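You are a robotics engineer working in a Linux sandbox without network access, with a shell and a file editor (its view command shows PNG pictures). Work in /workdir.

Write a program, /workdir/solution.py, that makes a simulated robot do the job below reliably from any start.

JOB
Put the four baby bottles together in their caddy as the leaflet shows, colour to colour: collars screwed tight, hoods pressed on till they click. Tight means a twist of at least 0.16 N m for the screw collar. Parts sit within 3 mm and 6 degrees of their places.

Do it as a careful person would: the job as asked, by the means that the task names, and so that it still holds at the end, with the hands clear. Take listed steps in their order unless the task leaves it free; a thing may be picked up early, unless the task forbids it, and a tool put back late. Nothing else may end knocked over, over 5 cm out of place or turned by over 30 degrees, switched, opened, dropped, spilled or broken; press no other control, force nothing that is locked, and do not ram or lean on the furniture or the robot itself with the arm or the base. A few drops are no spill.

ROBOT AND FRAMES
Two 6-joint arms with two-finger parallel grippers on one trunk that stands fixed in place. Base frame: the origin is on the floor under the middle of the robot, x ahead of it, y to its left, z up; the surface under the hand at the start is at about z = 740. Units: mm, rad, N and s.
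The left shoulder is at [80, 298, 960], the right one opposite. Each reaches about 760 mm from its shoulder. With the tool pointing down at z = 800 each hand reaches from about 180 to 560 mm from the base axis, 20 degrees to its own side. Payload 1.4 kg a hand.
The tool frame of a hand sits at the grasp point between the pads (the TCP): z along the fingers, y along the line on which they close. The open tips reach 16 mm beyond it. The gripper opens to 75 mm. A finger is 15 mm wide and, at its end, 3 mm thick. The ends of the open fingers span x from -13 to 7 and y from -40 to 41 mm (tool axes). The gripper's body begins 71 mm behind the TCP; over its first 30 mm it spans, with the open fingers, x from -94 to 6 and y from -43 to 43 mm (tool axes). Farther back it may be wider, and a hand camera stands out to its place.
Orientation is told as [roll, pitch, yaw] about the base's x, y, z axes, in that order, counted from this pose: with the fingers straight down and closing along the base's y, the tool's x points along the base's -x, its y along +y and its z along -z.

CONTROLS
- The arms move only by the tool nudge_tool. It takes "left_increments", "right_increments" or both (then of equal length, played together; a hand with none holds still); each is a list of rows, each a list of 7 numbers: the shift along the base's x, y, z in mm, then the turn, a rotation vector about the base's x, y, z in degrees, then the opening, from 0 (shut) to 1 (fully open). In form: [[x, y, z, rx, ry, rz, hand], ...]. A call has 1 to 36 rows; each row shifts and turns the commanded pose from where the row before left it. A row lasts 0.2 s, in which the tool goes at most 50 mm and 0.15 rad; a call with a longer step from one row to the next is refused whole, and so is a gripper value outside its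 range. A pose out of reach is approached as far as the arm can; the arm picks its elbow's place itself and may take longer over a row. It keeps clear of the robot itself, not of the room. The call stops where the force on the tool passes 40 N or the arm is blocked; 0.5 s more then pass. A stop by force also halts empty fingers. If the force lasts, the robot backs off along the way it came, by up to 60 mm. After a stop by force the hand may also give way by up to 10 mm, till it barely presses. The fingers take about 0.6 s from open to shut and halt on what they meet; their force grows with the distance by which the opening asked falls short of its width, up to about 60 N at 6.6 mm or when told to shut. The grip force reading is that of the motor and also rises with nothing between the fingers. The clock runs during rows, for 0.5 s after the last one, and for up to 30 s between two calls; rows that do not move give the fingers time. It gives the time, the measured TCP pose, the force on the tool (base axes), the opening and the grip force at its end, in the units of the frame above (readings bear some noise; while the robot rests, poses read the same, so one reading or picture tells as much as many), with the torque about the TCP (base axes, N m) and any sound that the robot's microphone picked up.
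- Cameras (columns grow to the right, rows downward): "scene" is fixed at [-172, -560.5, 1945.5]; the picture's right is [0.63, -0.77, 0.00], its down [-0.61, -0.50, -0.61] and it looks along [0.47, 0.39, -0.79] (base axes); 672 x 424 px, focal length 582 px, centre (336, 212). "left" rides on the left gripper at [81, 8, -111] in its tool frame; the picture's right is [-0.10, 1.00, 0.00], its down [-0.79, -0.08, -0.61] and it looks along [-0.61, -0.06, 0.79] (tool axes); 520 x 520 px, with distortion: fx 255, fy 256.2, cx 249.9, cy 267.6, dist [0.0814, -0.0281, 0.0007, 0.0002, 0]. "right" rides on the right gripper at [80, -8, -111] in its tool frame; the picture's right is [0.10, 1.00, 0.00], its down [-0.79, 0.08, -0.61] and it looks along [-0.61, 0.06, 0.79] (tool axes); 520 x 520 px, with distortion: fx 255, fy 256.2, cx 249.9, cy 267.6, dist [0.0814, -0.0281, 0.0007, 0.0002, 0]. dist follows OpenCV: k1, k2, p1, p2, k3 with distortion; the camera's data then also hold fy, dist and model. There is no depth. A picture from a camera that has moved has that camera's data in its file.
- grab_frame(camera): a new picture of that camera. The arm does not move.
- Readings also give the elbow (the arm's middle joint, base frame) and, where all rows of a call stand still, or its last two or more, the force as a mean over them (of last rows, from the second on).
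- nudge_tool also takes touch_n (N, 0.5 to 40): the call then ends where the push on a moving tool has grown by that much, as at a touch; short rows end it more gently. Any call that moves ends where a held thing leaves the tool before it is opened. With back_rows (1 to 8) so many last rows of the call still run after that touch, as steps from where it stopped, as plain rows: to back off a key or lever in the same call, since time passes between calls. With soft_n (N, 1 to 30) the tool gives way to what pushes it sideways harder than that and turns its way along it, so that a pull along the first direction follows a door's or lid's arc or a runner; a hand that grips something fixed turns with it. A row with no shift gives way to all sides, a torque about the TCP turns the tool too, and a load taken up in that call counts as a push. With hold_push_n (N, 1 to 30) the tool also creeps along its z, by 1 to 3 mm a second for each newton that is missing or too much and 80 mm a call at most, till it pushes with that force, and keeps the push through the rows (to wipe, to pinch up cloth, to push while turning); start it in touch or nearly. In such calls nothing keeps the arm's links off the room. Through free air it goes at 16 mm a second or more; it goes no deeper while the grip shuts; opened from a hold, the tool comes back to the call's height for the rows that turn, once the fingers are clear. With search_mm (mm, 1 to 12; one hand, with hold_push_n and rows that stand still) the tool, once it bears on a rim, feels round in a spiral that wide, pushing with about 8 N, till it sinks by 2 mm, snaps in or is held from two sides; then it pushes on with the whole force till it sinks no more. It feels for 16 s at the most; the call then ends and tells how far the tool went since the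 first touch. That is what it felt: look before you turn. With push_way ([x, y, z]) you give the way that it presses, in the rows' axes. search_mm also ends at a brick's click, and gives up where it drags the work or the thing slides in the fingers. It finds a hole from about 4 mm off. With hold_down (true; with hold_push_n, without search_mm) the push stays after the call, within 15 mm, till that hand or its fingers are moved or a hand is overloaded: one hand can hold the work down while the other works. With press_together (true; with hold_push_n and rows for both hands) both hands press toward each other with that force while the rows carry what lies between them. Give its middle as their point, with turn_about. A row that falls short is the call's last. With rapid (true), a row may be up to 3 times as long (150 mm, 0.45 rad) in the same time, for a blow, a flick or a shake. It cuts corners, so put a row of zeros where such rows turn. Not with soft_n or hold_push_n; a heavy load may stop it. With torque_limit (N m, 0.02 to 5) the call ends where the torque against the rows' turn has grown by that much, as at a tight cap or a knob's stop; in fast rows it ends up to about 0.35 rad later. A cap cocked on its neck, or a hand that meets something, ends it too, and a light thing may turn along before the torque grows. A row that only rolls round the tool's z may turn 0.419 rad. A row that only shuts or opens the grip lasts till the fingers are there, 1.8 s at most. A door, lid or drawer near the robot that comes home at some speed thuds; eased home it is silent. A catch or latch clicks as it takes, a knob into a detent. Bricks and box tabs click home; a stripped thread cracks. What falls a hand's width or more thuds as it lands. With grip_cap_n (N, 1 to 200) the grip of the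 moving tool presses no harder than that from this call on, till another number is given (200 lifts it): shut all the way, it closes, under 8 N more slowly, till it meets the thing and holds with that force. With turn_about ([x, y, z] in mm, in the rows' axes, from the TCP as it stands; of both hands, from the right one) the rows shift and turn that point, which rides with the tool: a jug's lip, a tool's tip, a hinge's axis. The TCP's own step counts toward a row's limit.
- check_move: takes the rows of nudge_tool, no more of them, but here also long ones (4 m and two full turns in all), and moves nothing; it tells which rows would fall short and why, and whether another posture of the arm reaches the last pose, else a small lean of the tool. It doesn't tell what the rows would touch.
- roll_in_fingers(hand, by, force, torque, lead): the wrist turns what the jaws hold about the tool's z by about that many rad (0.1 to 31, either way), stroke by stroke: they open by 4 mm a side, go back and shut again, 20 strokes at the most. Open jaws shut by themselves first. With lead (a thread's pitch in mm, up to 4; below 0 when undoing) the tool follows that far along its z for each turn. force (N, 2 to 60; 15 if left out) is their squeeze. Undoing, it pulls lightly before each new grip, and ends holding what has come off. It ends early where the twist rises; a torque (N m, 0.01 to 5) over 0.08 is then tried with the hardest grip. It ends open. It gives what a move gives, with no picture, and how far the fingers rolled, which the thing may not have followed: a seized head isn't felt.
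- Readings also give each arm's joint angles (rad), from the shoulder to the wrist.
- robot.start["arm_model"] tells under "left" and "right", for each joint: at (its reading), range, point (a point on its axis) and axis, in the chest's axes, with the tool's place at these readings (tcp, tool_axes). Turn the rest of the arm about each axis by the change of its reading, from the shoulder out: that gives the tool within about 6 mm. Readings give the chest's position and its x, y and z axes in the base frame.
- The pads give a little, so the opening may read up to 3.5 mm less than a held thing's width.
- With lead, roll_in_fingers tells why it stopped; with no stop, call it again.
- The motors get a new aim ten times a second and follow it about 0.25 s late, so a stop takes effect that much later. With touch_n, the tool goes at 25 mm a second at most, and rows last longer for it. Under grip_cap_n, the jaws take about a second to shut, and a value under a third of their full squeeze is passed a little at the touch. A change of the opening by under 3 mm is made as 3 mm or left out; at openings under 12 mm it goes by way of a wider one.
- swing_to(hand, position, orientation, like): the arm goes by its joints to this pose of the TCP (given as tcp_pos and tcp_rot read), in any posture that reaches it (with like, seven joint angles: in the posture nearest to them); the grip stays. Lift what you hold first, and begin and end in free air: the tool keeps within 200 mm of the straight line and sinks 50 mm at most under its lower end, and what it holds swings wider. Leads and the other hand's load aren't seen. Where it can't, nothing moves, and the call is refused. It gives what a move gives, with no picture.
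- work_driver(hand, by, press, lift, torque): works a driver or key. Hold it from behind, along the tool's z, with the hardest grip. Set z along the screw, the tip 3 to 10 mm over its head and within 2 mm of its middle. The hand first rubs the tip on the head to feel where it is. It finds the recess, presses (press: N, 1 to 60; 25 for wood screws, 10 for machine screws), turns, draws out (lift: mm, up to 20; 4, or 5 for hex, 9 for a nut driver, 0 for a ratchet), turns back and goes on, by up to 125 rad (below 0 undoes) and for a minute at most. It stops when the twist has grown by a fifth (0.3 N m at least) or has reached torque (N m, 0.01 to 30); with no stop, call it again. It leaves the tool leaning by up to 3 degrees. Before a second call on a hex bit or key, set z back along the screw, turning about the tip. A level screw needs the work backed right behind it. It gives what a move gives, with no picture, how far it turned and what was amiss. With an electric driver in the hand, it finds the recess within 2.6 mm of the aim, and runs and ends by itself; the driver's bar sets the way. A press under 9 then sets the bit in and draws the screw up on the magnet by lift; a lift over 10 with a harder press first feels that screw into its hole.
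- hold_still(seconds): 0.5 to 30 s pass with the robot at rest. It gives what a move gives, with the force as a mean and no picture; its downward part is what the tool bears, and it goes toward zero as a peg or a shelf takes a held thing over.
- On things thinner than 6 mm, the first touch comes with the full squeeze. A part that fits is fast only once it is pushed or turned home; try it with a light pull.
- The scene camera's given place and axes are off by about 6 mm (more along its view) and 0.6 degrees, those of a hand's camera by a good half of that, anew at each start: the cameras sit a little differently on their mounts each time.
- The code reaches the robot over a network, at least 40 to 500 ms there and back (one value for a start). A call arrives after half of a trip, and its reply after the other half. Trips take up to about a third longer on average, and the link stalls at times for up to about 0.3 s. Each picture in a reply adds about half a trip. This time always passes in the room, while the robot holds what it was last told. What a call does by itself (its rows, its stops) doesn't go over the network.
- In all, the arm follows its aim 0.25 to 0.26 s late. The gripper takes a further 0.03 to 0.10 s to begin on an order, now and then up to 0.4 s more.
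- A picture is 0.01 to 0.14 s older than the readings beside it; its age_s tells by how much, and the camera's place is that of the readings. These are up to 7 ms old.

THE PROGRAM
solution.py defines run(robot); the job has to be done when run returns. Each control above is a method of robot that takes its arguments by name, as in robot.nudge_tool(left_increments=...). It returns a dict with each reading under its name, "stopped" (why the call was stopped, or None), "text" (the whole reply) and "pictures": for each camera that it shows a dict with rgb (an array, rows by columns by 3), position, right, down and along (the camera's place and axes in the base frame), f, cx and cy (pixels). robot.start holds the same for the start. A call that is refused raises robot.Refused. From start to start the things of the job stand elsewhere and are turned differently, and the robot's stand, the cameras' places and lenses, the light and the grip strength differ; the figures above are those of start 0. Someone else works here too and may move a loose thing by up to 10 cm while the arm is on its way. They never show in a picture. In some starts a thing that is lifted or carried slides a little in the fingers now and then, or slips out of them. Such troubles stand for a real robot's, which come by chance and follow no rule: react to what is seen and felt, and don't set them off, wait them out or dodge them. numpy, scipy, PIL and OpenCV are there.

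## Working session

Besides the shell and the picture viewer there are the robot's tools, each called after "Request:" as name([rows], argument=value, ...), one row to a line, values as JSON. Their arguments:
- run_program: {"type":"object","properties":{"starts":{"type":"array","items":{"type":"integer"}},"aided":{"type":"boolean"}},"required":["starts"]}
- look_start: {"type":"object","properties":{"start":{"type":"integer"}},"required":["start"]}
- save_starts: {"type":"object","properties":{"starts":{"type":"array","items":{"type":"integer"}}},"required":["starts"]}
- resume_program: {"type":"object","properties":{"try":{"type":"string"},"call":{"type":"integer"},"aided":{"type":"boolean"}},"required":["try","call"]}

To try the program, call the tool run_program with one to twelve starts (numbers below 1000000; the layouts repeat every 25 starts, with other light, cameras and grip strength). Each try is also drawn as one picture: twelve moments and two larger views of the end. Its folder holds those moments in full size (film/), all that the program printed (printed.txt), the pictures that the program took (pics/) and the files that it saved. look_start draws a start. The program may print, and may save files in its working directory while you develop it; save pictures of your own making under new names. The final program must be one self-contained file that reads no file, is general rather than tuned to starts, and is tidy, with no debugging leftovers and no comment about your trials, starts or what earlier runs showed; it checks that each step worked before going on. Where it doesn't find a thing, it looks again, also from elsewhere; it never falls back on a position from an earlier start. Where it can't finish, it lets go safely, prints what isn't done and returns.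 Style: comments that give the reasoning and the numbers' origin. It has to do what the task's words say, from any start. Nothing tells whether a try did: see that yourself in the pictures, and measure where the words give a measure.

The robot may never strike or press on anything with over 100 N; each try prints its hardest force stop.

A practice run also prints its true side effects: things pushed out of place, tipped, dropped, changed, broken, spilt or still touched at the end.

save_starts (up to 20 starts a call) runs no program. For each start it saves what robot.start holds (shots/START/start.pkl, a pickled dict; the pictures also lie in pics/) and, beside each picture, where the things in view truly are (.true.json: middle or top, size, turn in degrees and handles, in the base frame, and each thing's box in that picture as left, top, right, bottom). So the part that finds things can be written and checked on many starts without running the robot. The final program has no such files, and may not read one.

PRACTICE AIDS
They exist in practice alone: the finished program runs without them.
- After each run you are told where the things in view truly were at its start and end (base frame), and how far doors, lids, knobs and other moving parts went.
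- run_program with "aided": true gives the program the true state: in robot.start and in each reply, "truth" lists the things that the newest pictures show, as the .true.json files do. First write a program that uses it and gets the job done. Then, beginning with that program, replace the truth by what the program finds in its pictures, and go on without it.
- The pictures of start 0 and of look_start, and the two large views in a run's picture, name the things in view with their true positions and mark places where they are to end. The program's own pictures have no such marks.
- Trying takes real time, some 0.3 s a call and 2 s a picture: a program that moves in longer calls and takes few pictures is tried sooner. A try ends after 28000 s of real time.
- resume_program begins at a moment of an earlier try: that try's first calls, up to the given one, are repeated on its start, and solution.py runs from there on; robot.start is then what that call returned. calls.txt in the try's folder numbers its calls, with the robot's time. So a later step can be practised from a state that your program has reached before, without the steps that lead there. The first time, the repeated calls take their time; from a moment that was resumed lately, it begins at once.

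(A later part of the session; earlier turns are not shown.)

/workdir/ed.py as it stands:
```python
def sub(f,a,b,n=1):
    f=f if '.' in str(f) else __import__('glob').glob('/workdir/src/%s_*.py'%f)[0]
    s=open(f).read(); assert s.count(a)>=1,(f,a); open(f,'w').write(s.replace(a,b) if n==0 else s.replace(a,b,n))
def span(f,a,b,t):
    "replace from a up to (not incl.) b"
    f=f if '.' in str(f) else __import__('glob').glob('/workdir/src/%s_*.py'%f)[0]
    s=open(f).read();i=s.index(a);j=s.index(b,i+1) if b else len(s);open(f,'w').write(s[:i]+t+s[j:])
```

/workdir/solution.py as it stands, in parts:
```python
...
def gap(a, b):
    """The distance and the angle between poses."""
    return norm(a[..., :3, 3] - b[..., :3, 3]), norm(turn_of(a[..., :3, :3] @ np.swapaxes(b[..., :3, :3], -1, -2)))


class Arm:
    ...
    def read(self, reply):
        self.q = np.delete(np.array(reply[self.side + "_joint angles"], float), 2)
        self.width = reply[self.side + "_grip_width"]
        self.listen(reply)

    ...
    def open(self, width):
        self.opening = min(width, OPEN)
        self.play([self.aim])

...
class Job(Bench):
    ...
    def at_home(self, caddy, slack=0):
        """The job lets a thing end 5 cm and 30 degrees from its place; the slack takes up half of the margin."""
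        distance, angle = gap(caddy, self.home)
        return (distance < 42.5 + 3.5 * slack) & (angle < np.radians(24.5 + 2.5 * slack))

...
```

```bash
cd /workdir && cat src/8_job.py
```

```text
# --------------------------------------------------------------------------- the job

CUP = Grip(13, (-24, 66), 75, 64.2, 50)
HANDLE = Grip(62, (36, 72), 75, 53.5, 50)           # a bottle in its cup, by the clear part and past all that is on it
HOOK = Grip(-7.5, (-114, -66, 66, 114), 0, 0, 10, 16, fits=False)   # the shut fingers' tip, about a level axis
BAND = Grip(3, (-24, 48), 68, 52.5, 60)             # the collar's knurled band
TIPS = Grip(50.4, (-12, 48), 0, 0, 10, 16)          # shut fingers 3 mm over the hood's flat top
CLOCKWISE = -np.radians(np.arange(0, 360, 4))
TIGHT, CLICKED = 89.5, 100.5                        # heights over the bottle's foot of a collar and a hood that are home
TWIST = .17                                         # N m; the job asks for 0.16
PITCH = 3.8                                         # mm; the collar sinks by 5.5 mm on its way
RUN_DOWN = 600                                      # degrees; a collar goes down its thread in some 525
STEPS = ("bottle", "vent", "teat", "collar", "hood")


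class Stroke:
    """A turn of a collar by one arm, in one lean, while it presses down."""

    def __init__(self, choices, lean, spins, press):
        self.side, self.lean, self.spins, self.press = choices.side, lean, spins, press
        self.backs, self.degrees = choices.back[lean, spins], 4 * (len(spins) - 1)

    def tools(self, collar):
        return BAND.tools(collar.position, UP, CLOCKWISE[self.spins])[self.lean]


class Job(Bench):
    """The leaflet's steps."""

    def __init__(self, robot):
        super().__init__(robot)
        self.done = {colour: [] for colour in COLOURS}

    def open_seats(self, kind):
        return [colour for colour in COLOURS if kind not in self.done[colour]]

    def parts(self, kind):
        """One loose part for each open seat of this kind, as far as they are known."""
        if kind in ("vent", "teat"):
            return self.loose(kind)[:len(self.open_seats(kind))]
        return [body for colour in self.open_seats(kind) for body in self.loose(kind, colour)[:1]]

    def complete(self, *kinds):
        return all(len(self.parts(kind)) == len(self.open_seats(kind)) for kind in kinds)

    def attempt(self, step, *arguments, tries=20):
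        """Repeat a step till it says that it is done.  A move that goes well counts as a quarter of a try."""
        self.shunned.clear()
        while tries > 0:
            try:
                self.planned = None
                self.recover()
                if step(*arguments):
                    return
                tries -= .25
            except (Trouble, self.robot.Refused) as trouble:
                print(f"Trying again: {trouble}.")
                tries -= 1
                if self.planned is not None:
                    self.shunned.append(self.planned)
        raise Trouble("too many tries went wrong")

    def find_all(self):
        self.search(lambda: self.complete("cup", *STEPS), least=3)
        if not self.complete("cup"):
            raise Trouble("the caddy was not found")
        self.cups.update({cup.colour: cup for cup in self.parts("cup")})
        for body in [b for b in self.world.bodies if b.kind == "cup" and b not in self.cups.values()]:
            self.world.remove(body)
        self.home = self.caddy()
        footprint(plate_of(self.home), self.ground.plates)
        self.fixed = self.ground.heights()
        return True

    # ---- the caddy

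    def at_home(self, caddy, slack=0):
        """The job lets a thing end 5 cm and 30 degrees from its place; the slack takes up half of the margin."""
        distance, angle = gap(caddy, self.home)
        return (distance < 42.5 + 3.5 * slack) & (angle < np.radians(24.5 + 2.5 * slack))

    def caddy_move(self):
        """A slide that brings the cups near enough to press on, and the parts that stand in its way.

        A bottle spins in its cup unless it is pressed down with some 24 N, which an arm gives up to
        550 mm from its shoulder.  A slide that has to be undone at the end is the last resort.
        """
        caddy, cups = self.caddy(), np.array([cup.position for cup in self.cups.values()])
        goals = np.array([caddy] + [pose(about(2, angle) @ self.home[:3, :3], self.home[:3, 3] + (x, y, 0))
                                    for x in range(-150, 1, 6) for y in range(-42, 43, 6)
                                    for angle in np.radians(np.arange(-24, 25, 2))])
        moved = apply(goals @ inverse(caddy), cups)
        far = np.min([norm(moved[..., :2] - shoulder[:2]) for shoulder in SHOULDER.values()], 0).max(1)
        slide = norm(moved - cups).max(1)
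        cost = (np.maximum(far - 500, 0) + 2 * np.maximum(far - 535, 0) + .1 * slide + 20 * (slide > 1)
                + 60 * ~self.at_home(goals, slide < 1))
        fixed = distance_to(self.fixed > 0)
        others = {b: b.points() for b in self.world.bodies if not b.placed}
        rim = np.vstack([np.linspace(a, b, 12) for a, b in zip(CORNERS, np.roll(CORNERS, 1, 0))]) * PLATE
        best = cost[0], caddy, []
        for index in np.argsort(cost):
            if cost[index] >= best[0]:
                break
            way = between(caddy, goals[index], 4)
            if fixed[cells_of(apply(way, rim))].min() < min(10, fixed[cells_of(apply(caddy, rim))].min()):
                continue
            blockers = [b for b, points in others.items()
                        if (abs(apply(inverse(way), points)[..., :2]) < PLATE[:2] + 8).all(-1).any()]
            total = cost[index] + sum(3 if b.kind == "bottle" else 8 for b in blockers)
            if total < best[0]:
                best = total, goals[index], blockers
        return best[1:]

    def bring_caddy(self):
        """One move towards having the caddy near enough.  True once no move is worth it."""
        goal, blockers = self.caddy_move()
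        if blockers:
            swept = footprint(np.vstack([plate_of(self.caddy()), plate_of(goal)]))
            self.set_aside(min(blockers, key=lambda body: self.source(body).cost.min()), widened(swept, 12))
            return False
        return np.array_equal(goal, self.caddy()) or not self.slide_caddy(goal)

    def return_caddy(self):
        if self.at_home(self.caddy(), 1):
            return True
        if not self.slide_caddy(between(self.caddy(), self.home, 3)[1]):
            raise Trouble("the caddy cannot be put back")
        return False

    def slide_caddy(self, goal):
        """Slide the caddy by an empty cup, which turns it too, or else by a bottle near its middle.  False if neither can."""
        caddy, offers = self.caddy(), []
        after = self.room(*self.cups.values())
        for cup in self.cups.values():
            motion, before, outer = goal @ inverse(caddy), self.room(cup), norm(cup.position - caddy[:3, 3])
            end, grip, extra = apply(motion, cup.position[None])[0], CUP, outer / 60
            if cup.kind == "bottle":
                motion, grip, extra = pose(np.eye(3), end - cup.position), HANDLE, 10 + outer / 8 - norm(end - cup.position) / 10
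            for side in SIDE:
                here = Choices(self.world, before, side, grip, cup.position, UP)
                there = Choices(self.world, after, side, grip, end, UP, spins=SPINS + turn_of(motion[:3, :3])[2])
                cost = here.cost + there.cost + extra
                best = np.unravel_index(cost.argmin(), cost.shape)
                offers.append((cost[best], side, cup, grip, motion, here.tools[best], here.back[best], there.back[best]))
        cost, side, cup, grip, motion, tool, back, away = min(offers, key=lambda offer: offer[0])
        if cost == np.inf:
            return False
        arm = self.use(side)
        arm.opening = grip.opening
        self.approach(arm, cup, tool, back)
        arm.shut(grip.force)
        if abs(arm.width - grip.width) > 4:
            raise Trouble("the caddy is not in the fingers")
        start = arm.tool
        try:
            arm.line(motion @ start, 4)
        finally:
            moved = arm.tool @ inverse(start)
            level = about(2, turn_of(moved[:3, :3])[2])
            shift = (apply(moved, cup.position[None])[0] - level @ cup.position) * (1, 1, 0)
            self.world.move(list(self.cups.values()), pose(level, shift), spread(4, 0, 0, .03 if grip is CUP else .15))
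        arm.relax()
        arm.open(grip.opening)
        arm.back = away
        arm.leave()
        self.find_caddy()
        return True

    # ---- the parts

    def seat(self, kind, colour, *without):
        base, (height, rise, _, _) = self.cups[colour], SEATS[kind]
        room = self.room(*self.beneath(base.position), *self.lying_on(kind, colour), *without)
        return Station(self.world, room, kind, base.position + height * UP, UP, [rise / 2 * UP, (rise + 6) * UP], base)

    def lying_on(self, kind, colour):
        place = self.cups[colour].position + SEATS[kind].height * UP
        return [b for b in self.loose(kind) if norm(b.position - place) < 20]

    def seated(self, body, colour):
        """Whether a part is on its seat.  Level and low enough, it is round or in the part below, which centres it."""
        off = body.position - self.cups[colour].position - SEATS[body.kind].height * UP
        lowest = -8 if body.kind == "collar" else -3.5
        return norm(off[:2]) < 4.5 and lowest < off[2] < 2.3 and body.axis[2] > np.cos(np.radians(5))

    def merge(self, body, colour, height):
        """From now on the part is one body with its bottle.  What it hides is no longer looked for."""
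        self.done[colour].append(body.kind)
        if body.kind == "bottle":
            self.world.remove(self.cups[colour])
            body.placed, self.cups[colour] = True, body
            body.layers.append(("cup", colour, -height))
            return
        self.world.remove(body)
        hidden, stack = {"teat": "vent", "hood": "teat"}.get(body.kind), self.cups[colour]
        stack.layers = [layer for layer in stack.layers if layer[0] != hidden] + [(body.kind, body.colour, height)]

    def fit(self, kind):
        """One move towards having a part of this kind on each bottle.  True once all four are there."""
        self.fixed = self.ground.heights()
        for colour in self.open_seats(kind):
            for body in self.lying_on(kind, colour):
                if body.seen < 4 and not self.seated(body, colour):
                    self.inspect(body.position, kind)
                if body not in self.world.bodies:
                    return False
                if self.seated(body, colour) or kind == "hood" and (kind, colour) in self.snapped:
                    finish = {"collar": self.screw, "hood": self.click}.get(kind)
                    self.merge(body, colour, finish(body) if finish else SEATS[kind].height)
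                    return False
        colours = self.open_seats(kind)
        if not colours:
            return True
        if self.complete(kind):                     # a later part that the map lacks could be run into
            self.search(lambda: self.complete(*STEPS), most=4)
        if not self.complete(kind):
            if not self.search(lambda: self.complete(kind), kind):
                raise Trouble(f"a {kind} is missing")
            return False
        if not self.caddy_ready:
            self.caddy_ready = self.bring_caddy()
            return False
        bodies = self.parts(kind)
        sources, seats = [self.source(body) for body in bodies], [self.seat(kind, colour) for colour in colours]
        fitting = np.array([[body.colour in (colour, "blue", "tan") and self.lying_on(kind, colour) in ([], [body])
                             for colour in colours] for body in bodies])
        for stops in ([], None):
            if stops is None:
                stops = self.stops(bodies[0])
            ways = [[cheapest(source, seat, stops) for seat in seats] for source in sources]
            costs = np.array([[way[0] for way in row] for row in ways])
            pairs = zip(*linear_sum_assignment(np.where(fitting, np.minimum(costs, 60 if stops else 3 * RELAY), 1000)))
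            row, column = min(pairs, key=lambda pair: costs[pair])
            if costs[row, column] < 2 * RELAY:
                break
        if costs[row, column] == np.inf:
            self.make_room(bodies[row], colours[column], stops)
        else:
            self.carry(bodies[row], sources[row], ways[row][column][1])
        return False

    def make_room(self, body, colour, stops):
        """No grip brings a part: set aside a neighbour that is in the way, draw the part nearer, or look again."""
        def cost(*without):
            return cheapest(self.source(body, *without), self.seat(body.kind, colour, *without), stops)[0]

        places = np.array([body.position, self.cups[colour].position])
        others = {b: norm((places - b.position)[:, :2]).min() for b in self.world.bodies
                  if b is not body and not b.placed and b.seen >= 2}
        others = {b: distance / 50 + self.source(b).cost.min() for b, distance in others.items() if distance < 160}
        if cost(*(b for b in others if others[b] < np.inf)) < np.inf:
            self.set_aside(min(others, key=lambda b: others[b] + min(cost(b), 30)),
                           distance_to(footprint(places[:1]) | footprint(places[1:])) < 130)
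        elif not (body.kind == "collar" and body.upright and self.drag(body)):
            self.inspect(body.position, body.kind)
            raise Trouble(f"there is no way to bring the {body.colour} {body.kind}")

    def drag(self, collar):
        """Draw a collar nearer with a fingertip in its hole.  False if there is no way.

        To reach farther than a grip can, the hand has to lie so flat that its camera must be at the side.
        """
        room, offers = self.room(collar), []
        for side, shoulder in SHOULDER.items():
            inward = unit((shoulder - collar.position) * (1, 1, 0))
            for way in about(2, np.radians(np.arange(-45, 46, 15))) @ inward:
                for shift in np.outer((50, 75, 100), way):
                    if room.distance(collar.position + np.linspace(0, 1, 9)[:, None] * shift).min() < RADIUS["collar"]:
                        continue
                    # 8 mm over the table the tip is 9 mm deep in the hole.
                    choices = Choices(self.world, room, side, HOOK, collar.position + 8 * UP, cross(way, UP),
                                      [shift / 2, shift], np.radians(np.arange(0, 360, 3)))
                    best = np.unravel_index(choices.cost.argmin(), choices.cost.shape)
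                    after = Station(self.world, room, "collar", collar.position + shift, UP, [20 * UP]).cost.min()
                    offers.append((choices.cost[best] + min(after, 10), side, shift, choices.tools[best], choices.back[best]))
        cost, *way = min(offers, key=lambda offer: offer[0], default=[np.inf])
        if cost == np.inf:
            return False
        side, shift, tool, back = way
        arm = self.use(side)
        arm.opening = 0.0
        arm.line(shifted(self.approach(arm, collar, tool, back), shift + 8 * unit(shift)), 4)
        collar.position = collar.position + shift
        self.world.loosen(collar, collar.rest_spread(8))
        arm.back = STANDOFF * UP
        arm.leave()
        self.look(arm)
        return True

    # ---- screwing and pressing

    def stroke(self, collar, presses, least, most):
        """The longest clockwise stroke between these degrees, under the first of these presses that allows one."""
        room = self.room(collar, *self.beneath(collar.position))
        sunk = [-6 * UP]                            # the hand sinks under the press
        both_arms = [Choices(self.world, room, side, BAND, collar.position, UP, sunk, CLOCKWISE) for side in SIDE]
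        for press in presses:
            offers = []
            for choices in both_arms:
                cost = np.where(most_press(choices.side, choices.q) >= press, choices.cost, np.inf)
                cost = np.where(cost < 5, cost, np.inf)
                for degrees in range(most, least - 1, -12):
                    spins = (np.arange(len(CLOCKWISE))[:, None] + np.arange(degrees // 4 + 1)) % len(CLOCKWISE)
                    total = 12 * cost[:, spins].mean(2) - degrees
                    lean, first = np.unravel_index(total.argmin(), total.shape)
                    offers.append((total[lean, first], choices, lean, spins[first]))
            total, choices, lean, spins = min(offers, key=lambda offer: offer[0])
            if total < np.inf:
                return Stroke(choices, lean, spins, press)
        raise Trouble(f"no arm can turn the {collar.colour} collar")

    def twist(self, arm, collar, stroke, **options):
        """Shut, press, turn and let go.  Gives why the turn stopped, if it did."""
        tools = stroke.tools(collar)
        arm.settle(tools[0], step=4)
        arm.shut(BAND.force)
        if abs(arm.width - BAND.width) > 2.5:
            raise Trouble(f"the {collar.colour} collar is not rightly in the fingers")
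        path = arm.joints(tools @ inverse(tools[0]) @ arm.tool)
        arm.must(arm.follow([arm.q] * 4, np.linspace(0, stroke.press, 5)[1:]))
        stop = arm.follow(path[1:], stroke.press, **options)
        if not stop:
            arm.follow([arm.q] * 3, np.linspace(stroke.press, 0, 4)[1:])
            arm.relax()
        arm.open(BAND.opening)
        arm.back = stroke.backs[gap(tools, arm.tool)[1].argmin()]
        bottle = self.cups[collar.colour]
        collar.turned += stroke.degrees * (not stop)
        height = (collar.position - bottle.position) @ bottle.axis - PITCH * stroke.degrees / 360
        self.world.loosen(bottle, spread(1, 0, 0))
        self.world.attach(collar, bottle, max(height, TIGHT), spread(.5, 1.2, .01))
        return stop

    def begin(self, collar, stroke):
        arm = self.use(stroke.side)
        arm.opening = BAND.opening
        self.approach(arm, collar, stroke.tools(collar)[0], stroke.backs[0])
        return arm

    def rewind(self, arm, collar, stroke):
        """Take the open fingers back round the collar."""
        tools = stroke.tools(collar)
        arm.must(arm.follow(arm.joints(tools[gap(tools, arm.tool)[1].argmin()::-2])))
        arm.back = stroke.backs[0]
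        self.look(arm)

    def screw(self, collar):
        """Run the collar down and tighten it.

        The bottle turns along in its cup at about 0.0085 N m for each newton of press.  So 24 N
        leave the collar at 0.2 N m, and no stroke can strip the thread.
        """
        if collar.turned < RUN_DOWN:
            stroke = self.stroke(collar, (12,), 36, 180)
            arm = self.begin(collar, stroke)
            while True:
                arm.must(self.twist(arm, collar, stroke))
                if collar.turned >= RUN_DOWN:
                    break
                self.rewind(arm, collar, stroke)
            arm.leave()
        stroke = self.stroke(collar, (28, 26, 24, 22, 20), 36, 60)
        arm, tight = self.begin(collar, stroke), False
        for count in range(6):                      # two strokes to tighten, then others to feel that it holds
            if count:
                self.rewind(arm, collar, stroke)
            stop = self.twist(arm, collar, stroke, **({"torque_limit": TWIST} if count > 1 else {}))
            tight = "torque" in (stop or "")
            if tight:
                break
            arm.must(stop)
        arm.leave()
        self.look(arm)
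        if not tight:
            raise Trouble(f"the {collar.colour} collar does not get tight")
        return TIGHT

    def click(self, hood):
        """Press the hood with the shut fingers till it is heard to snap on, which takes some 18 N."""
        room, offers = self.room(hood, *self.beneath(hood.position)), []
        for side in SIDE:
            choices = Choices(self.world, room, side, TIPS, hood.position, UP)
            press = np.minimum(np.nan_to_num(most_press(side, choices.q)), 28)
            best = np.unravel_index((choices.cost - press).argmin(), press.shape)
            offers.append((choices.cost[best] - press[best], side, press[best], choices.tools[best], choices.back[best]))
        cost, side, press, tool, back = min(offers, key=lambda offer: offer[0])
        if cost == np.inf:
            raise Trouble(f"no arm can press the {hood.colour} hood")
        arm = self.use(side)
        arm.opening = 0.0
        tool = self.approach(arm, hood, tool, back)
        arm.line(shifted(tool, -4.5 * UP), 2)
        arm.follow([arm.q] * 12, np.linspace(0, press, 13)[1:])
        arm.follow([arm.q] * 3, np.linspace(press, 0, 4)[1:])
        arm.leave()
        self.world.loosen(hood, spread(1, 1.5, .01))
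        self.look(arm)
        if arm.handled not in self.snapped:
            raise Trouble(f"the {hood.colour} hood did not click")
        return CLICKED

    def work(self):
        self.survey()
        self.attempt(self.find_all, tries=2)
        for kind in STEPS:
            self.attempt(self.fit, kind)
        self.attempt(self.return_caddy, tries=4)

    def withdraw(self):
        for arm in self.arms.values():
            arm.park(self.room())
        return True


def run(robot):
    job = Job(robot)
    for task in job.work, lambda: job.attempt(job.withdraw, tries=4):   # done or not, the hands end empty and clear
        try:
            task()
        except Trouble as trouble:
            print(f"Giving up: {trouble}.")
    for colour in COLOURS:
        missing = [kind for kind in STEPS if kind not in job.done[colour]]
        if missing:
            print(f"Not done on the {colour} bottle: {', '.join(missing)}.")
```

```bash
cd /workdir && cat src/7_bench.py
```

```text
# --------------------------------------------------------------------------- looking and fetching

def lookout(side, heading, reach, height, tilt, roll):
    """The posture for a hand so far from its shoulder, leant outward and rolled (degrees; arrays too)."""
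    heading, tilt, roll = np.radians([SIDE[side] * heading, tilt, SIDE[side] * roll])
    facing = about(2, heading)
    place = SHOULDER[side] * (1, 1, 0) + facing[..., 0] * np.expand_dims(reach, -1) + UP * np.expand_dims(height, -1)
    return solve_chain(side, pose(facing @ about(1, -tilt) @ about(2, roll) @ DOWN, place))


# A near and a far arc of overlapping pictures cover all that an arm can reach.
SWEEP = [(35, 230, 960, 0, 0), (-10, 230, 960, 0, 20), (-50, 300, 995, 0, 0), (-50, 420, 980, 10, -30),
         (-25, 490, 960, 20, 30), (-10, 360, 990, 5, -50), (10, 470, 960, 20, -20), (30, 420, 980, 10, 40)]
LOOKOUTS = np.reshape(np.meshgrid(np.arange(-60, 49, 18), (250, 330, 410, 490), 990, (0, 15, 30), np.arange(-90, 91, 45)), (5, -1))
LATTICE = np.stack(np.meshgrid(*(np.arange(a, b, 25) for a, b in WORK_AREA.T), TABLE + 15), -1).reshape(-1, 3)

# A part that catches on a rim is lifted and tried again: in the middle, then round it.
ASIDES = np.array([(0, 0, 0), (0, 0, 0), (2, 0, 0), (-2, 0, 0), (0, 2, 0), (0, -2, 0), *(2.6 * CORNERS)])
# Where someone may have put the caddy, seen from where it was: up to 10 cm away, and turned.
CADDY_MOVES = np.array([pose(about(2, angle), np.array([x, y, 0])) for angle in np.radians(np.arange(-45, 46, 3))
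                        for x in range(-114, 115, 6) for y in range(-114, 115, 6) if np.hypot(x, y) < 120])


class Bench:
    """The table as the robot knows it, and how a part is found, taken and put down."""

    def __init__(self, robot):
        self.robot, self.world, self.ground = robot, Map(dict(MOUNT)), Ground()
        self.planned, self.shunned = None, []       # the tool's pose being worked towards; those that led to trouble
        self.snapped = set()                        # the parts that were heard to snap home
        self.arms = {side: Arm(robot, side, self.world, self.snapped) for side in SIDE}
        self.fixed = np.full(CELLS, 110, np.uint8)  # till the table is known, a bottle may stand anywhere
        self.cups, self.lenses = self.world.cups, {}
        self.home = None                            # where the caddy stood before the robot moved it
        self.caddy_ready = False                    # whether it stands near enough to work on
        self.doubt = np.ones(len(LATTICE))          # how likely an unknown part is at each lattice point

    def caddy(self):
        return caddy_pose(np.array([self.cups[colour].position for colour in COLOURS]))

    def room(self, *without):
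        bodies = [body for body in self.world.bodies if body not in without]
        return Room(self.world, self.fixed, bodies, self.caddy() if self.cups else None, self.shunned)

    def use(self, side):
        """The arm of this side, with the other one out of its way."""
        for arm in self.arms.values():
            if arm.side != side and not arm.parked:
                arm.park(self.room())
        return self.arms[side]

    # ---- looking

    def picture(self, arm):
        reply = self.robot.grab_frame(camera=arm.side)
        arm.listen(reply)
        return View(reply["pictures"][arm.side])

    def look(self, arm, astray=None):
        view, mount, held = self.picture(arm), self.world.mounts[arm.side], []
        view.hide_fingers(mount, arm.width)
        view.in_rack = inverse(self.ground.rack) @ self.camera(arm)
        if arm.load:
            arm.load.check(view, mount, arm.width, self.solids(arm.side, arm.q, view))
            held = solids_of(arm.load.body.layers, *arm.load.in_view(mount))
        was_lost = self.caddy_lost
        self.world.observe(arm.side, arm.q, view, held, astray)
        self.ground.carve(view, self.camera(arm), held + self.solids(arm.side, arm.q, view))
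        if self.caddy_lost and not was_lost:
            raise Trouble("the caddy is not where it was")
        return view

    @property
    def caddy_lost(self):
        return self.world.caddy_missed >= 2

    def camera(self, arm):
        return self.world.camera(arm.side, arm.q)[0]

    def solids(self, side, q, view):
        return [solid for solids in self.world.ahead(view, self.world.camera(side, q)[0]).values() for solid in solids]

    def sees(self, body):
        return body in self.world.bodies and body.last == self.world.looks

    def in_sight(self, side, postures, points, room):
        """How well the camera shows each point (columns) in each posture (rows): 0 for not, 1 from 300 mm."""
        view, cameras = self.lenses[side], self.world.tool(side, postures) @ self.world.mounts[side]
        own, eyes = apply(inverse(cameras), points), cameras[:, None, :3, 3]
        seen = view.shows(view.project(own)) & (own[..., 2] > 30) & (norm(own) < 480)
        for height in (35, 55, 75, 100):
            share = (TABLE + height - points[:, 2:]) / (eyes[..., 2:] - points[:, 2:])
            seen &= (room.heights[cells_of(points + share * (eyes - points))] < height) | (share[..., 0] < 0)
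        return seen * np.minimum(300 / norm(own), 1.5)

    def survey(self):
        """Sweep both cameras over the table, and learn the cameras' mounts and the arms' errors."""
        shots, room = [], self.room()
        for side in SIDE:
            arm = self.use(side)
            for view in SWEEP:
                arm.travel(lookout(side, *view), room)
                shots.append((side, arm.q, self.picture(arm)))
            views = [view for _, _, view in shots[-len(SWEEP):]]
            self.world.mounts[side], self.lenses[side] = find_mount(side, views, arm.width), views[0]
            for view in views:
                view.hide_fingers(self.world.mounts[side], arm.width)
        for _ in range(2):                          # the first pass only finds the arms' errors
            self.world.restart()
            for shot in shots:
                self.world.observe(*shot)
        for side, q, view in shots:
            self.ground.carve(view, self.world.camera(side, q)[0], self.solids(side, q, view))
        self.ground.outline_table()
        self.fixed = self.ground.heights()
        self.doubt *= self.ground.table[cells_of(LATTICE)]
        room = self.room()
        for side, q, _ in shots:
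            self.doubt[self.in_sight(side, q[None], LATTICE, room)[0] > 0] *= .3

    def suspect(self, place):
        """A part is gone from here.  It is most likely near: others move things by 10 cm at the most."""
        near = np.exp(-(norm(LATTICE[:, :2] - place[:2]) / 110) ** 2)
        self.doubt = np.maximum(self.doubt, (.03 + near) * self.ground.table[cells_of(LATTICE)])

    def look_at(self, points, weights, visited, astray=None):
        """Look at as much of these points as one picture shows, not from where it was tried.

        Gives the arm, its picture and which points that shows.
        """
        room, offers = self.room(), []
        for arm in [arm for arm in self.arms.values() if arm.load] or self.arms.values():
            postures = lookout(arm.side, *LOOKOUTS)
            postures = postures[(margins(postures) > (.1, .1, .3, .1, .1, .1)).all(1)]
            postures = postures[room.clearance(arm.side, postures, OPEN) >= 25]
            seen = self.in_sight(arm.side, postures, points, room)
            gain = seen @ weights / (3 + abs(postures - arm.q).max(1) + arm.parked)
            for q in [arm.q] + [q for side, q in visited if side == arm.side]:
                gain *= np.minimum(abs(postures - q).max(1) / .6, 1) ** 2
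            offers.append((gain.max(), arm.side, postures[gain.argmax()], seen[gain.argmax()] > 0))
        _, side, posture, seen = max(offers, key=lambda offer: offer[0])
        arm = self.use(side)
        visited += [(side, arm.q), (side, posture)]
        if not arm.load:
            arm.opening = OPEN
        arm.travel(posture, room)
        return arm, self.look(arm, astray), seen

    def search(self, found, astray=None, least=0, most=14):
        """Look from wherever most is still to be seen, till `found()` holds."""
        visited = []
        for count in range(most):
            if count >= least and found():
                return True
            unsure = [b.position + HEIGHT[b.kind] * UP for b in self.world.bodies if b.seen < 2]
            weights = np.r_[self.doubt, np.full(len(unsure), 20 * self.doubt.max())]
            _, _, seen = self.look_at(np.vstack([LATTICE, *unsure]), weights, visited, astray)
            self.doubt[seen[:len(LATTICE)]] *= .3
        return found()

    def inspect(self, place, astray=None):
        """Look at a place from two new sides."""
        visited = []
        for _ in range(2):
            self.look_at(place + 40 * CORNERS, np.ones(4), visited, astray)

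    def find_caddy(self):
        """Find the caddy after a move: the place where its colours fit best is tried, till each cup was seen."""
        cups, visited, since = list(self.cups.values()), [], self.world.looks
        places = self.caddy() @ CADDY_MOVES
        stacks = cups + [b for b in self.world.bodies if not b.placed and self.beneath(b.position) and b.position[2] > TABLE + 4]
        for _ in range(8):
            points = apply(self.caddy(), np.array([(x, y, 60) for x in range(-200, 201, 50) for y in (-60, 0, 60)], float))
            arm, view, _ = self.look_at(points, np.ones(len(points)), visited)
            if sum(map(self.sees, cups)) < 2:
                motions, fit = places @ inverse(self.caddy()), 0
                for cup in cups:
                    layers = [layer for layer in cup.layers if layer[1] == cup.colour]
                    points = np.vstack(list(rings_of(layers, cup.position, cup.axis, 5))[:len(layers)]).reshape(-1, 3)
                    pixels = view.project(apply(inverse(self.camera(arm)) @ motions, points))
                    shown = view.shows(pixels)
                    x, y = np.rint(pixels * shown[..., None]).astype(int).T
                    fit += np.where(shown, view.soft[cup.colour][y, x].T, .3).mean(1)    # out of sight: neither for nor against
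                self.world.move(stacks, motions[fit.argmax()], spread(6, 0, 0, .05))
                for body in [b for b in self.world.bodies if b not in stacks and self.beneath(b.position)]:
                    self.world.remove(body)         # it was a moved cup, taken for something else
                self.look(arm)
                since = self.world.looks - 1
            if all(cup.last > since for cup in cups):
                footprint(plate_of(self.caddy()), self.ground.plates)
                self.caddy_ready = False
                return
        raise Trouble("the caddy was not found again")

    def loose(self, kind, colour=None):
        """The parts of a kind that are not yet in place and were seen twice, the latest first."""
        bodies = [b for b in self.world.bodies if b.kind == kind and colour in (None, b.colour) and b.seen >= 2
                  and (kind == "cup" or not b.placed)]
        return sorted(bodies, key=lambda body: -body.last)

    # ---- planning

    def beneath(self, position):
        """The cup at this place with all that is in it."""
        return [b for b in self.world.bodies if b.placed and norm((b.position - position)[:2]) < 25]

    def way_out(self, body):
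        """The shifts that get a part free of what it lies in or under."""
        if self.beneath(body.position):
            return [SEATS[body.kind].rise * UP]
        if body.kind == "vent" and body.upright:    # it hangs in the rack, or leans on it
            return [45 * body.axis, 90 * body.axis]
        points, away = body.points(), unit(self.ground.off_rack(body.position[None])[0])
        out = next((out for out in range(0, 80, 5) if norm(self.ground.off_rack(points + out * away)).min() > 6), 0)
        return [out * away + 4 * UP, out * away + 20 * UP] if out else [20 * UP]

    def source(self, body, *without):
        room = self.room(body, *self.beneath(body.position), *without)
        place = self.world, room, body.kind, body.position, body.axis, self.way_out(body)
        station = Station(*place)
        if body.kind == "vent" and not body.upright and station.cost.min() > 3:
            return min([station] + [Station(*place, skew=skew) for skew in SKEWS], key=lambda each: each.cost.min())
        return station

    def stops(self, body, barred=None):
        """Free places on the table where this part could be set down; a vent in any of 8 ways."""
        room = self.room(body)
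        free = distance_to((room.heights > 0) | widened(~self.ground.table, 25) | (False if barred is None else barred))
        places = [(x, y, TABLE) for x in range(250, 640, 15) for y in range(-570, 571, 15)]
        places = np.array([p for p in places if min(norm((p - s)[:2]) for s in SHOULDER.values()) < 580])
        # Room for the part and the fingers; the more and the nearer the middle, where both arms get, the better.
        room_left = free[cells_of(places)] - RADIUS[body.kind]
        order = np.argsort(-np.minimum(room_left, 45) + abs(places[:, 1]) / 20 + abs(places[:, 0] - 360) / 20)
        chosen = []
        for place in places[order[room_left[order] > 14]]:
            if len(chosen) < 18 and all(norm(place - other) > 55 for other in chosen):
                chosen.append(place)
        tilt, height = RESTS[body.kind][0]
        stations = []
        for place in chosen:
            for heading in np.arange(8 if tilt else 1) * np.pi / 4:
                axis = about(2, heading) @ about(1, np.radians(tilt)) @ UP
                position = place + height * UP + 15 * axis * (1, 1, 0)
                if not tilt or min(free[cells_of(position)] - 30, free[cells_of(position - 76 * axis)] - 15) > 0:
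                    stations.append(Station(self.world, room, body.kind, position, axis, [20 * UP]))
        return stations

    # ---- taking and putting

    def approach(self, arm, body, tool, back):
        """Bring the fingers round a part, looking on the way, as someone may move it.  Gives the pose reached."""
        inside, planned, glimpses = body.in_view(tool), body.position, 0
        self.planned, arm.handled = tool, (body.kind, body.colour)
        arm.travel(arm.joints([shifted(tool, back)])[0], self.room())
        arm.back = back
        # The last look is from 3 mm higher on the part, where a small error meets neither table nor flange.
        for shift in (None, .5 * back + 3 * body.axis, 3 * body.axis):
            if shift is not None:
                arm.settle(shifted(tool, shift), 2 + norm(shift) / 20, 2.5 + norm(shift) / 20)
            view = self.look(arm)
            # What is out of sight or on its thread is taken to be where it was seen last.
            glimpses += self.sees(body) or body.turned or body.exposed(view, self.camera(arm)) < .5
            if body not in self.world.bodies or norm(body.position - planned) > 15 or shift is not None and not glimpses:
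                if not glimpses and not body.placed:
                    self.world.remove(body)
                self.suspect(planned)
                raise Trouble(f"the {body.colour} {body.kind} is not where it was")
            tool = aimed(tool, inside, body.position, body.axis)
        for _ in range(3):                          # a light part is easily nudged on the last millimetres
            arm.settle(tool, step=4)
            self.look(arm)
            tool = aimed(tool, inside, body.position, body.axis)
            if arm.near(tool, 2, 2.5):
                break
        return tool

    def take(self, arm, hop):
        body, grip = hop.body, hop.grip
        arm.opening = hop.opening
        self.approach(arm, body, *hop.take)
        arm.shut(grip.force)
        if abs(arm.width - grip.width) > 4.5:
            self.world.loosen(body, body.rest_spread(8))
            raise Trouble(f"the fingers closed to {arm.width:.0f} mm on the {body.colour} {body.kind}")
        arm.load, start = Load(body, hop, arm.tool), arm.tool
        self.world.remove(body)
        arm.back = hop.source.shifts[-1]
        for shift in hop.source.shifts:
            arm.line(shifted(start, shift), 6)
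        arm.back = None
        self.look(arm)

    def put(self, arm, station, tool, back):
        """Set the part in the hand down at a station, which may be a seat that the map keeps track of."""
        load, base, self.planned = arm.load, station.base, tool
        height, rise, near, release = SEATS[load.body.kind] if base else (0, 20, 6, -.5)

        def place():
            return base.position + height * UP if base else station.position

        def goal(over):
            return aimed(tool, load.inside, place() + over * UP, station.axis)

        arm.travel(arm.joints([goal(rise + 6)])[0], self.room())
        self.look(arm)
        arm.settle(goal(rise), 2, 3)
        arm.back = rise * UP
        arm.settle(goal(near), 1.5, 3)
        for aside in ASIDES:
            for _ in range(4 if base else 0):
                self.look(arm)
                if arm.near(shifted(goal(near), aside), .9, 1.7):
                    break
                arm.settle(shifted(goal(near), aside), .7, 1.4)
            if release == near:
                break
            # No farther than the seat: pressed on it, a leaning hand gives way sideways.
            arm.line(shifted(arm.tool, (goal(release)[2, 3] - arm.tool[2, 3]) * UP), 3)
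            if not base or arm.tool[2, 3] - goal(0)[2, 3] < 3:
                break
            arm.line(shifted(arm.tool, (goal(near)[2, 3] - arm.tool[2, 3]) * UP), 4)
        else:
            raise Trouble(f"the {load.body.colour} {load.body.kind} does not go down on its seat")
        arm.relax()
        body, arm.load = load.body, None
        body.position, body.axis = np.r_[apply(arm.tool, load.inside[0][None])[0, :2], place()[2]], station.axis
        body.seen, body.missed = 1, 0
        self.world.add(body, spread(2, 2, .04) if base and body.kind != "bottle" else body.rest_spread(3))
        arm.open(load.grip.opening)
        arm.back = back
        arm.leave()
        self.look(arm, body.kind)
        if not self.sees(body):
            self.suspect(body.position)

    def carry(self, body, source, target):
        hop = Hop(body, source, target)
        arm = self.use(hop.side)
        self.take(arm, hop)
        self.put(arm, target, *hop.put)

    def set_aside(self, body, barred):
        source, stops = self.source(body), self.stops(body, barred)
        costs = [(source.cost + stop.cost).min() for stop in stops]
        if min(costs, default=np.inf) == np.inf:
            raise Trouble(f"the {body.colour} {body.kind} is in the way and cannot be moved")
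        self.carry(body, source, stops[np.argmin(costs)])

    def recover(self):
        """After trouble: draw the hands back, and leave them empty."""
        for arm in self.arms.values():
            if arm.load and abs(arm.width - arm.load.grip.width) > 7:
                arm.load = None
                self.suspect(arm.tool[:3, 3])
            if not arm.load and not arm.opening:
                arm.relax()
                arm.open(arm.width + 14)
            arm.leave()
        if self.caddy_lost:
            before = self.caddy()
            try:
                self.find_caddy()
            finally:
                self.home = self.caddy() @ inverse(before) @ self.home
        for arm in self.arms.values():
            if arm.load:
                self.look(arm)
                stop = min(self.stops(arm.load.body), key=lambda stop: stop.cost[arm.load.option])
                self.put(arm, stop, *stop.best(arm.load.option))
```

```bash
cd /workdir && cat src/6_plan.py; cat build.py; cat lg
```

```text
# --------------------------------------------------------------------------- grips and plans

class Grip:
    """A way to take a part: the fingers close square to its axis, and may lean and spin about it.

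    `height` is where the pads' lowest corner comes on the part.  `leans` (degrees) is the range of
    the angle between the fingers and the axis; above 0 the camera's side goes down.  Under -48 the
    finger's wide back would come lower than its tip.  `width` is the opening that the grip reads,
    and `soft` the width at rest of a part that gives in it.  Outside `span` the held part lies in the
    hand's shadow or mirrors the room.
    """

    def __init__(self, height, leans, opening, width, force, depth=8.0, fits=True, soft=None, span=WHOLE):
        self.height, self.opening, self.width, self.force = height, opening, width, force
        self.fits, self.soft, self.span = fits, soft, span
        self.depth = depth                          # the axis crosses the pads so far past the TCP
        self.leans = np.radians(np.concatenate([np.arange(a, b + 1, 6) for a, b in zip(leans[::2], leans[1::2])]))

    def tools(self, position, axis, spins, skew=0.0):
        """The tool's poses for all leans (rows) and spins (columns), turned by `skew` about the vertical."""
        rotation = about(1, -self.leans) @ DOWN
        level = self.height + (16 - self.depth) * abs(np.cos(self.leans)) + 7.5 * abs(np.sin(self.leans))
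        own = pose(rotation, level[:, None] * UP - self.depth * rotation[..., 2])
        tools = along(position, axis) @ pose(about(2, spins), np.zeros(3)) @ own[:, None]
        return pose(about(2, skew) @ tools[..., :3, :3],
                    tools[..., :3, 3] + self.depth * tools[..., :3, 2] @ (np.eye(3) - about(2, skew).T))


# The further grips of the vent (its tube), the teat (its nipple) and the hood (higher up) serve only to fetch them.
GRIPS = {"bottle": [Grip(55, (-48, 78), 75, 52.8, 25)],
         "vent": [Grip(2.7, (-48, 84), 36, 23.4, 15), Grip(-28, (-132, -78), 21, 8.5, 15, 11, fits=False),
                  Grip(-46, (-126, -36, 84, 126), 22, 8.5, 15, 11, fits=False)],
         "teat": [Grip(4.5, (-48, 66), 52, 29, 7, soft=33.8, span=(-1, 16)), Grip(26, (30, 72), 34, 9, 8, 10, fits=False, soft=12.0)],
         "collar": [Grip(3, (-48, 60), 72, 52.5, 25)],
         "hood": [Grip(5, (-48, 66), 72, 50.5, 15, soft=54.7, span=(-1, 36)),
                  Grip(24, (42, 66), 70, 48, 15, fits=False, soft=52.0, span=(-1, 36))]}
# Where no hand gets square to a lying vent, its tube is taken askew: the fingers swing it round as they shut.
SKEWS = np.radians([-10, 10, -20, 20, -30, 30, -42, 42])
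SPINS = np.radians(np.arange(0, 360, 7.5))
STANDOFF = 60.0                                     # from here the fingers are clear of any part that they will take
RELAY = 3.0                                         # what it costs to set a part down on the way


class Choices:
    """All ways for one arm to take one grip at one place, with what each costs (inf: impossible).

    `shifts` are further places, relative to this one, that the hand has to get to with the part.
    """

    def __init__(self, world, room, side, grip, position, axis, shifts=(), spins=SPINS, skew=0.0):
        self.side, self.grip = side, grip
        self.opening = grip.opening + 20 * abs(skew)    # a pad is up to 20 mm wide
        self.tools = grip.tools(position, axis, spins, skew)
        self.q = world.joints(side, self.tools)
        self.cost = np.full(self.tools.shape[:2], np.inf)
        self.back = np.zeros(self.tools.shape[:2] + (3,))
        index = np.nonzero((margins(self.q) > 0).all(-1))
        if not len(index[0]) or skew and grip.fits:
            return
        tools = self.tools[index]

        def strain(tools, ease=0):
            """Near a joint's end the arm cannot correct its aim, and near things it must not err."""
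            postures = world.joints(side, tools)
            left = margins(postures)
            elbow, rest = left[:, 2], np.delete(left, 2, 1).min(1)
            clear = room.clearance(side, np.nan_to_num(postures), self.opening)
            cost = (np.maximum(.6 - elbow, 0) / .3) ** 2 + (np.maximum(.2 - rest, 0) / .15) ** 2
            cost += (np.maximum(12 + ease - clear, 0) / 5) ** 2
            return np.where((elbow > .2) & (rest > .05) & (clear >= 3), cost, np.inf)

        cost = np.max([strain(shifted(tools, shift)) for shift in [np.zeros(3), *shifts]], 0)
        keep = np.isfinite(cost)
        index, tools, cost = tuple(i[keep] for i in index), tools[keep], cost[keep]
        # The hand comes and goes along its fingers, where the camera keeps the part in view, or else upright.
        backs = np.array([unit(UP / 2 - tools[:, :3, 2]), UP + 0 * tools[:, :3, 2]]) * STANDOFF
        extra = np.array([np.maximum(strain(shifted(tools, back / 2)), strain(shifted(tools, back))) for back in backs])
        extra[1] += .8
        self.back[index] = backs[extra.argmin(0), np.arange(len(tools))]
        eyes = apply(shifted(tools, self.back[index] / 2), MOUNT[side][None, :3, 3])
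        view = room.distance(eyes + np.linspace(.15, .75, 7)[:, None] * (position + 10 * UP - eyes)).min(1)
        self.cost[index] = (np.maximum(cost, extra.min(0)) + 1.2 * (view < 4) + .08 * self.q[index][:, 5] ** 2
                            + .5 * np.arccos(-tools[:, 2, 2].clip(-1, 1)) ** 2
                            + grip.fits * .4 * (grip.leans[index[0]] - .25) ** 2 + 3 * abs(skew))
        for tool in room.shunned:
            distance, angle = gap(tools, tool)
            self.cost[index] += 4 * (distance < 30) * np.maximum(1 - angle / .8, 0)


class Station:
    """A place where a part is, or could be put, with the cheapest way there for each arm, grip and lean."""

    def __init__(self, world, room, kind, position, axis, shifts, base=None, skew=0.0):
        self.position, self.axis, self.shifts = position, axis, shifts
        self.base = base                            # the cup or bottle, if this is a seat
        self.choices = [Choices(world, room, side, grip, position, axis, shifts, skew=skew)
                        for side in SIDE for grip in GRIPS[kind]]
        self.options = [(choices, lean) for choices in self.choices for lean in range(len(choices.cost))]
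        # Leaning by more than 66 degrees, the hand has its camera too low to see a seat.
        self.cost = np.concatenate([np.where(not base or c.grip.fits & (c.grip.leans < 1.2), c.cost.min(1), np.inf)
                                    for c in self.choices])

    def best(self, option):
        """The tool's pose, and the shift that takes it clear of the part."""
        choices, lean = self.options[option]
        spin = choices.cost[lean].argmin()
        return choices.tools[lean, spin], choices.back[lean, spin]


class Hop:
    """Taking a part at one station and putting it down at another, in one grip."""

    def __init__(self, body, source, target):
        self.body, self.source, self.target = body, source, target
        self.option = (source.cost + target.cost).argmin()
        choices, _ = source.options[self.option]
        self.side, self.grip, self.opening = choices.side, choices.grip, choices.opening
        self.take, self.put = source.best(self.option), target.best(self.option)


def cheapest(source, target, stops):
    """The cost of the best way with up to two stops, and the station that it goes to first."""
    cost, first = (source.cost + target.cost).min(), target
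    if stops:
        costs = np.array([stop.cost for stop in stops])
        onward = (costs + target.cost).min(1) + RELAY
        onward = np.minimum(onward, ((costs[:, None] + costs).min(2) + onward).min(1) + RELAY)
        total = (costs + source.cost).min(1) + onward
        if total.min() < cost:
            cost, first = total.min(), stops[total.argmin()]
    return cost, first


def aimed(tool, inside, position, axis):
    """The pose nearest to `tool` in which a part, lying in the hand as `inside`, is at this place."""
    rotation = turn(swing(tool[:3, :3] @ inside[1], axis)) @ tool[:3, :3]
    return pose(rotation, position - rotation @ inside[0])


class Load:
    """A part in the hand, and how it lies there (tool axes)."""

    def __init__(self, body, hop, tool):
        self.body, self.grip, self.option = body, hop.grip, hop.option
        (position, axis), pads = body.in_view(tool), np.array([0, 0, self.grip.depth])
        square = turn(swing(axis, unit(axis * (1, 0, 1))))      # the fingers centre it and turn it square
        self.inside = self.anchor = (pads + square @ (position - pads)) * (1, 0, 1), square @ axis

    def in_view(self, mount, inside=None):
        position, axis = inside or self.inside
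        return (position - mount[:3, 3]) @ mount[:3, :3], axis @ mount[:3, :3]

    def fitted(self, view, mount, others, looseness, reach):
        """The sighting and the pose that it gives, if the part may have slid along the pads and pivoted between them."""
        (position, axis), into = self.anchor, both(mount[:3, :3].T)
        lever = carried(position - (0, 0, self.grip.depth))
        covariance = lever @ np.diag(np.square([looseness, .4, looseness, .015, .035 * looseness, .015])) @ lever.T
        guess = self.in_view(mount, self.anchor)
        sighting = sight(view, self.body.layers, *guess, others, into @ covariance @ into.T, reach, self.grip.span)
        if not sighting:
            return None, None
        sighting.blur(.2, .01)
        rows = sighting.rows @ into
        change = covariance @ rows.T @ np.linalg.solve(rows @ covariance @ rows.T + np.eye(5), sighting.misfit(*guess))
        return sighting, (position + change[:3], turn(change[3:]) @ axis)

    def check(self, view, mount, width, others):
        """Measure how the part lies in the hand.  False if it is not seen there.

        Shadows and a view from end on allow many poses, so a slide has to fit much better than none.
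        """
        if self.grip.soft:                          # the pads give about 1.3 mm
            view = view.squeezed(mount, min(1, (width + 1.3) / self.grip.soft))
        still, here = self.fitted(view, mount, others, 1, 6)
        slid, there = self.fitted(view, mount, others, 3.5, 12)
        if slid and slid.count > 30 and slid.support > max(.75, still.support + .2 if still else 0):
            self.inside = self.anchor = there
        elif still:
            self.inside = here
        else:
            return False
        return True
import glob,sys
s=''.join(open(f).read() for f in sorted(glob.glob('/workdir/src/*.py'))).rstrip('\n')+'\n'
open('/workdir/main.py','w').write(s)
o=dict(a.split('=') for a in sys.argv[1:] if '=' in a)
d=s+open('/workdir/wrap.py').read()+f"RESUME={o.get('resume')!r}\nUNTIL={o.get('until')!r}\n"+(open(o['extra']).read() if 'extra' in o else '')
open('/workdir/devmain.py','w').write(d)
open('/workdir/solution.py','w').write(s if 'final' in sys.argv else d)
#!/bin/bash
# lg RUN [from] [to] [pattern]
awk -v a=${2:-0} -v b=${3:-99999} '($1+0>=a && $1+0<=b) || $1!~/^[0-9]+$/' /workdir/runs/$1/log.txt | grep -E "${4:-.}" | sed -E 's/ +/ /g; s/\[ /[/g; s/ \]/]/g; s/true-est/T/g' | cut -c1-${W:-230}
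```

```bash
cd /workdir && cat > tmp/e60.py <<'EOF'
from ed import *
sub(8,"""                + 60 * ~self.at_home(goals, slide < 1))""","""                + 60 * ~self.at_home(goals, slide < 1) + np.maximum(gap(goals, self.home)[0] - 45, 0))""")
EOF
PYTHONPATH=/workdir ./py tmp/e60.py && python3 build.py && python3 -c "import ast;ast.parse(open('solution.py').read())"
```

```text
(no output)
```

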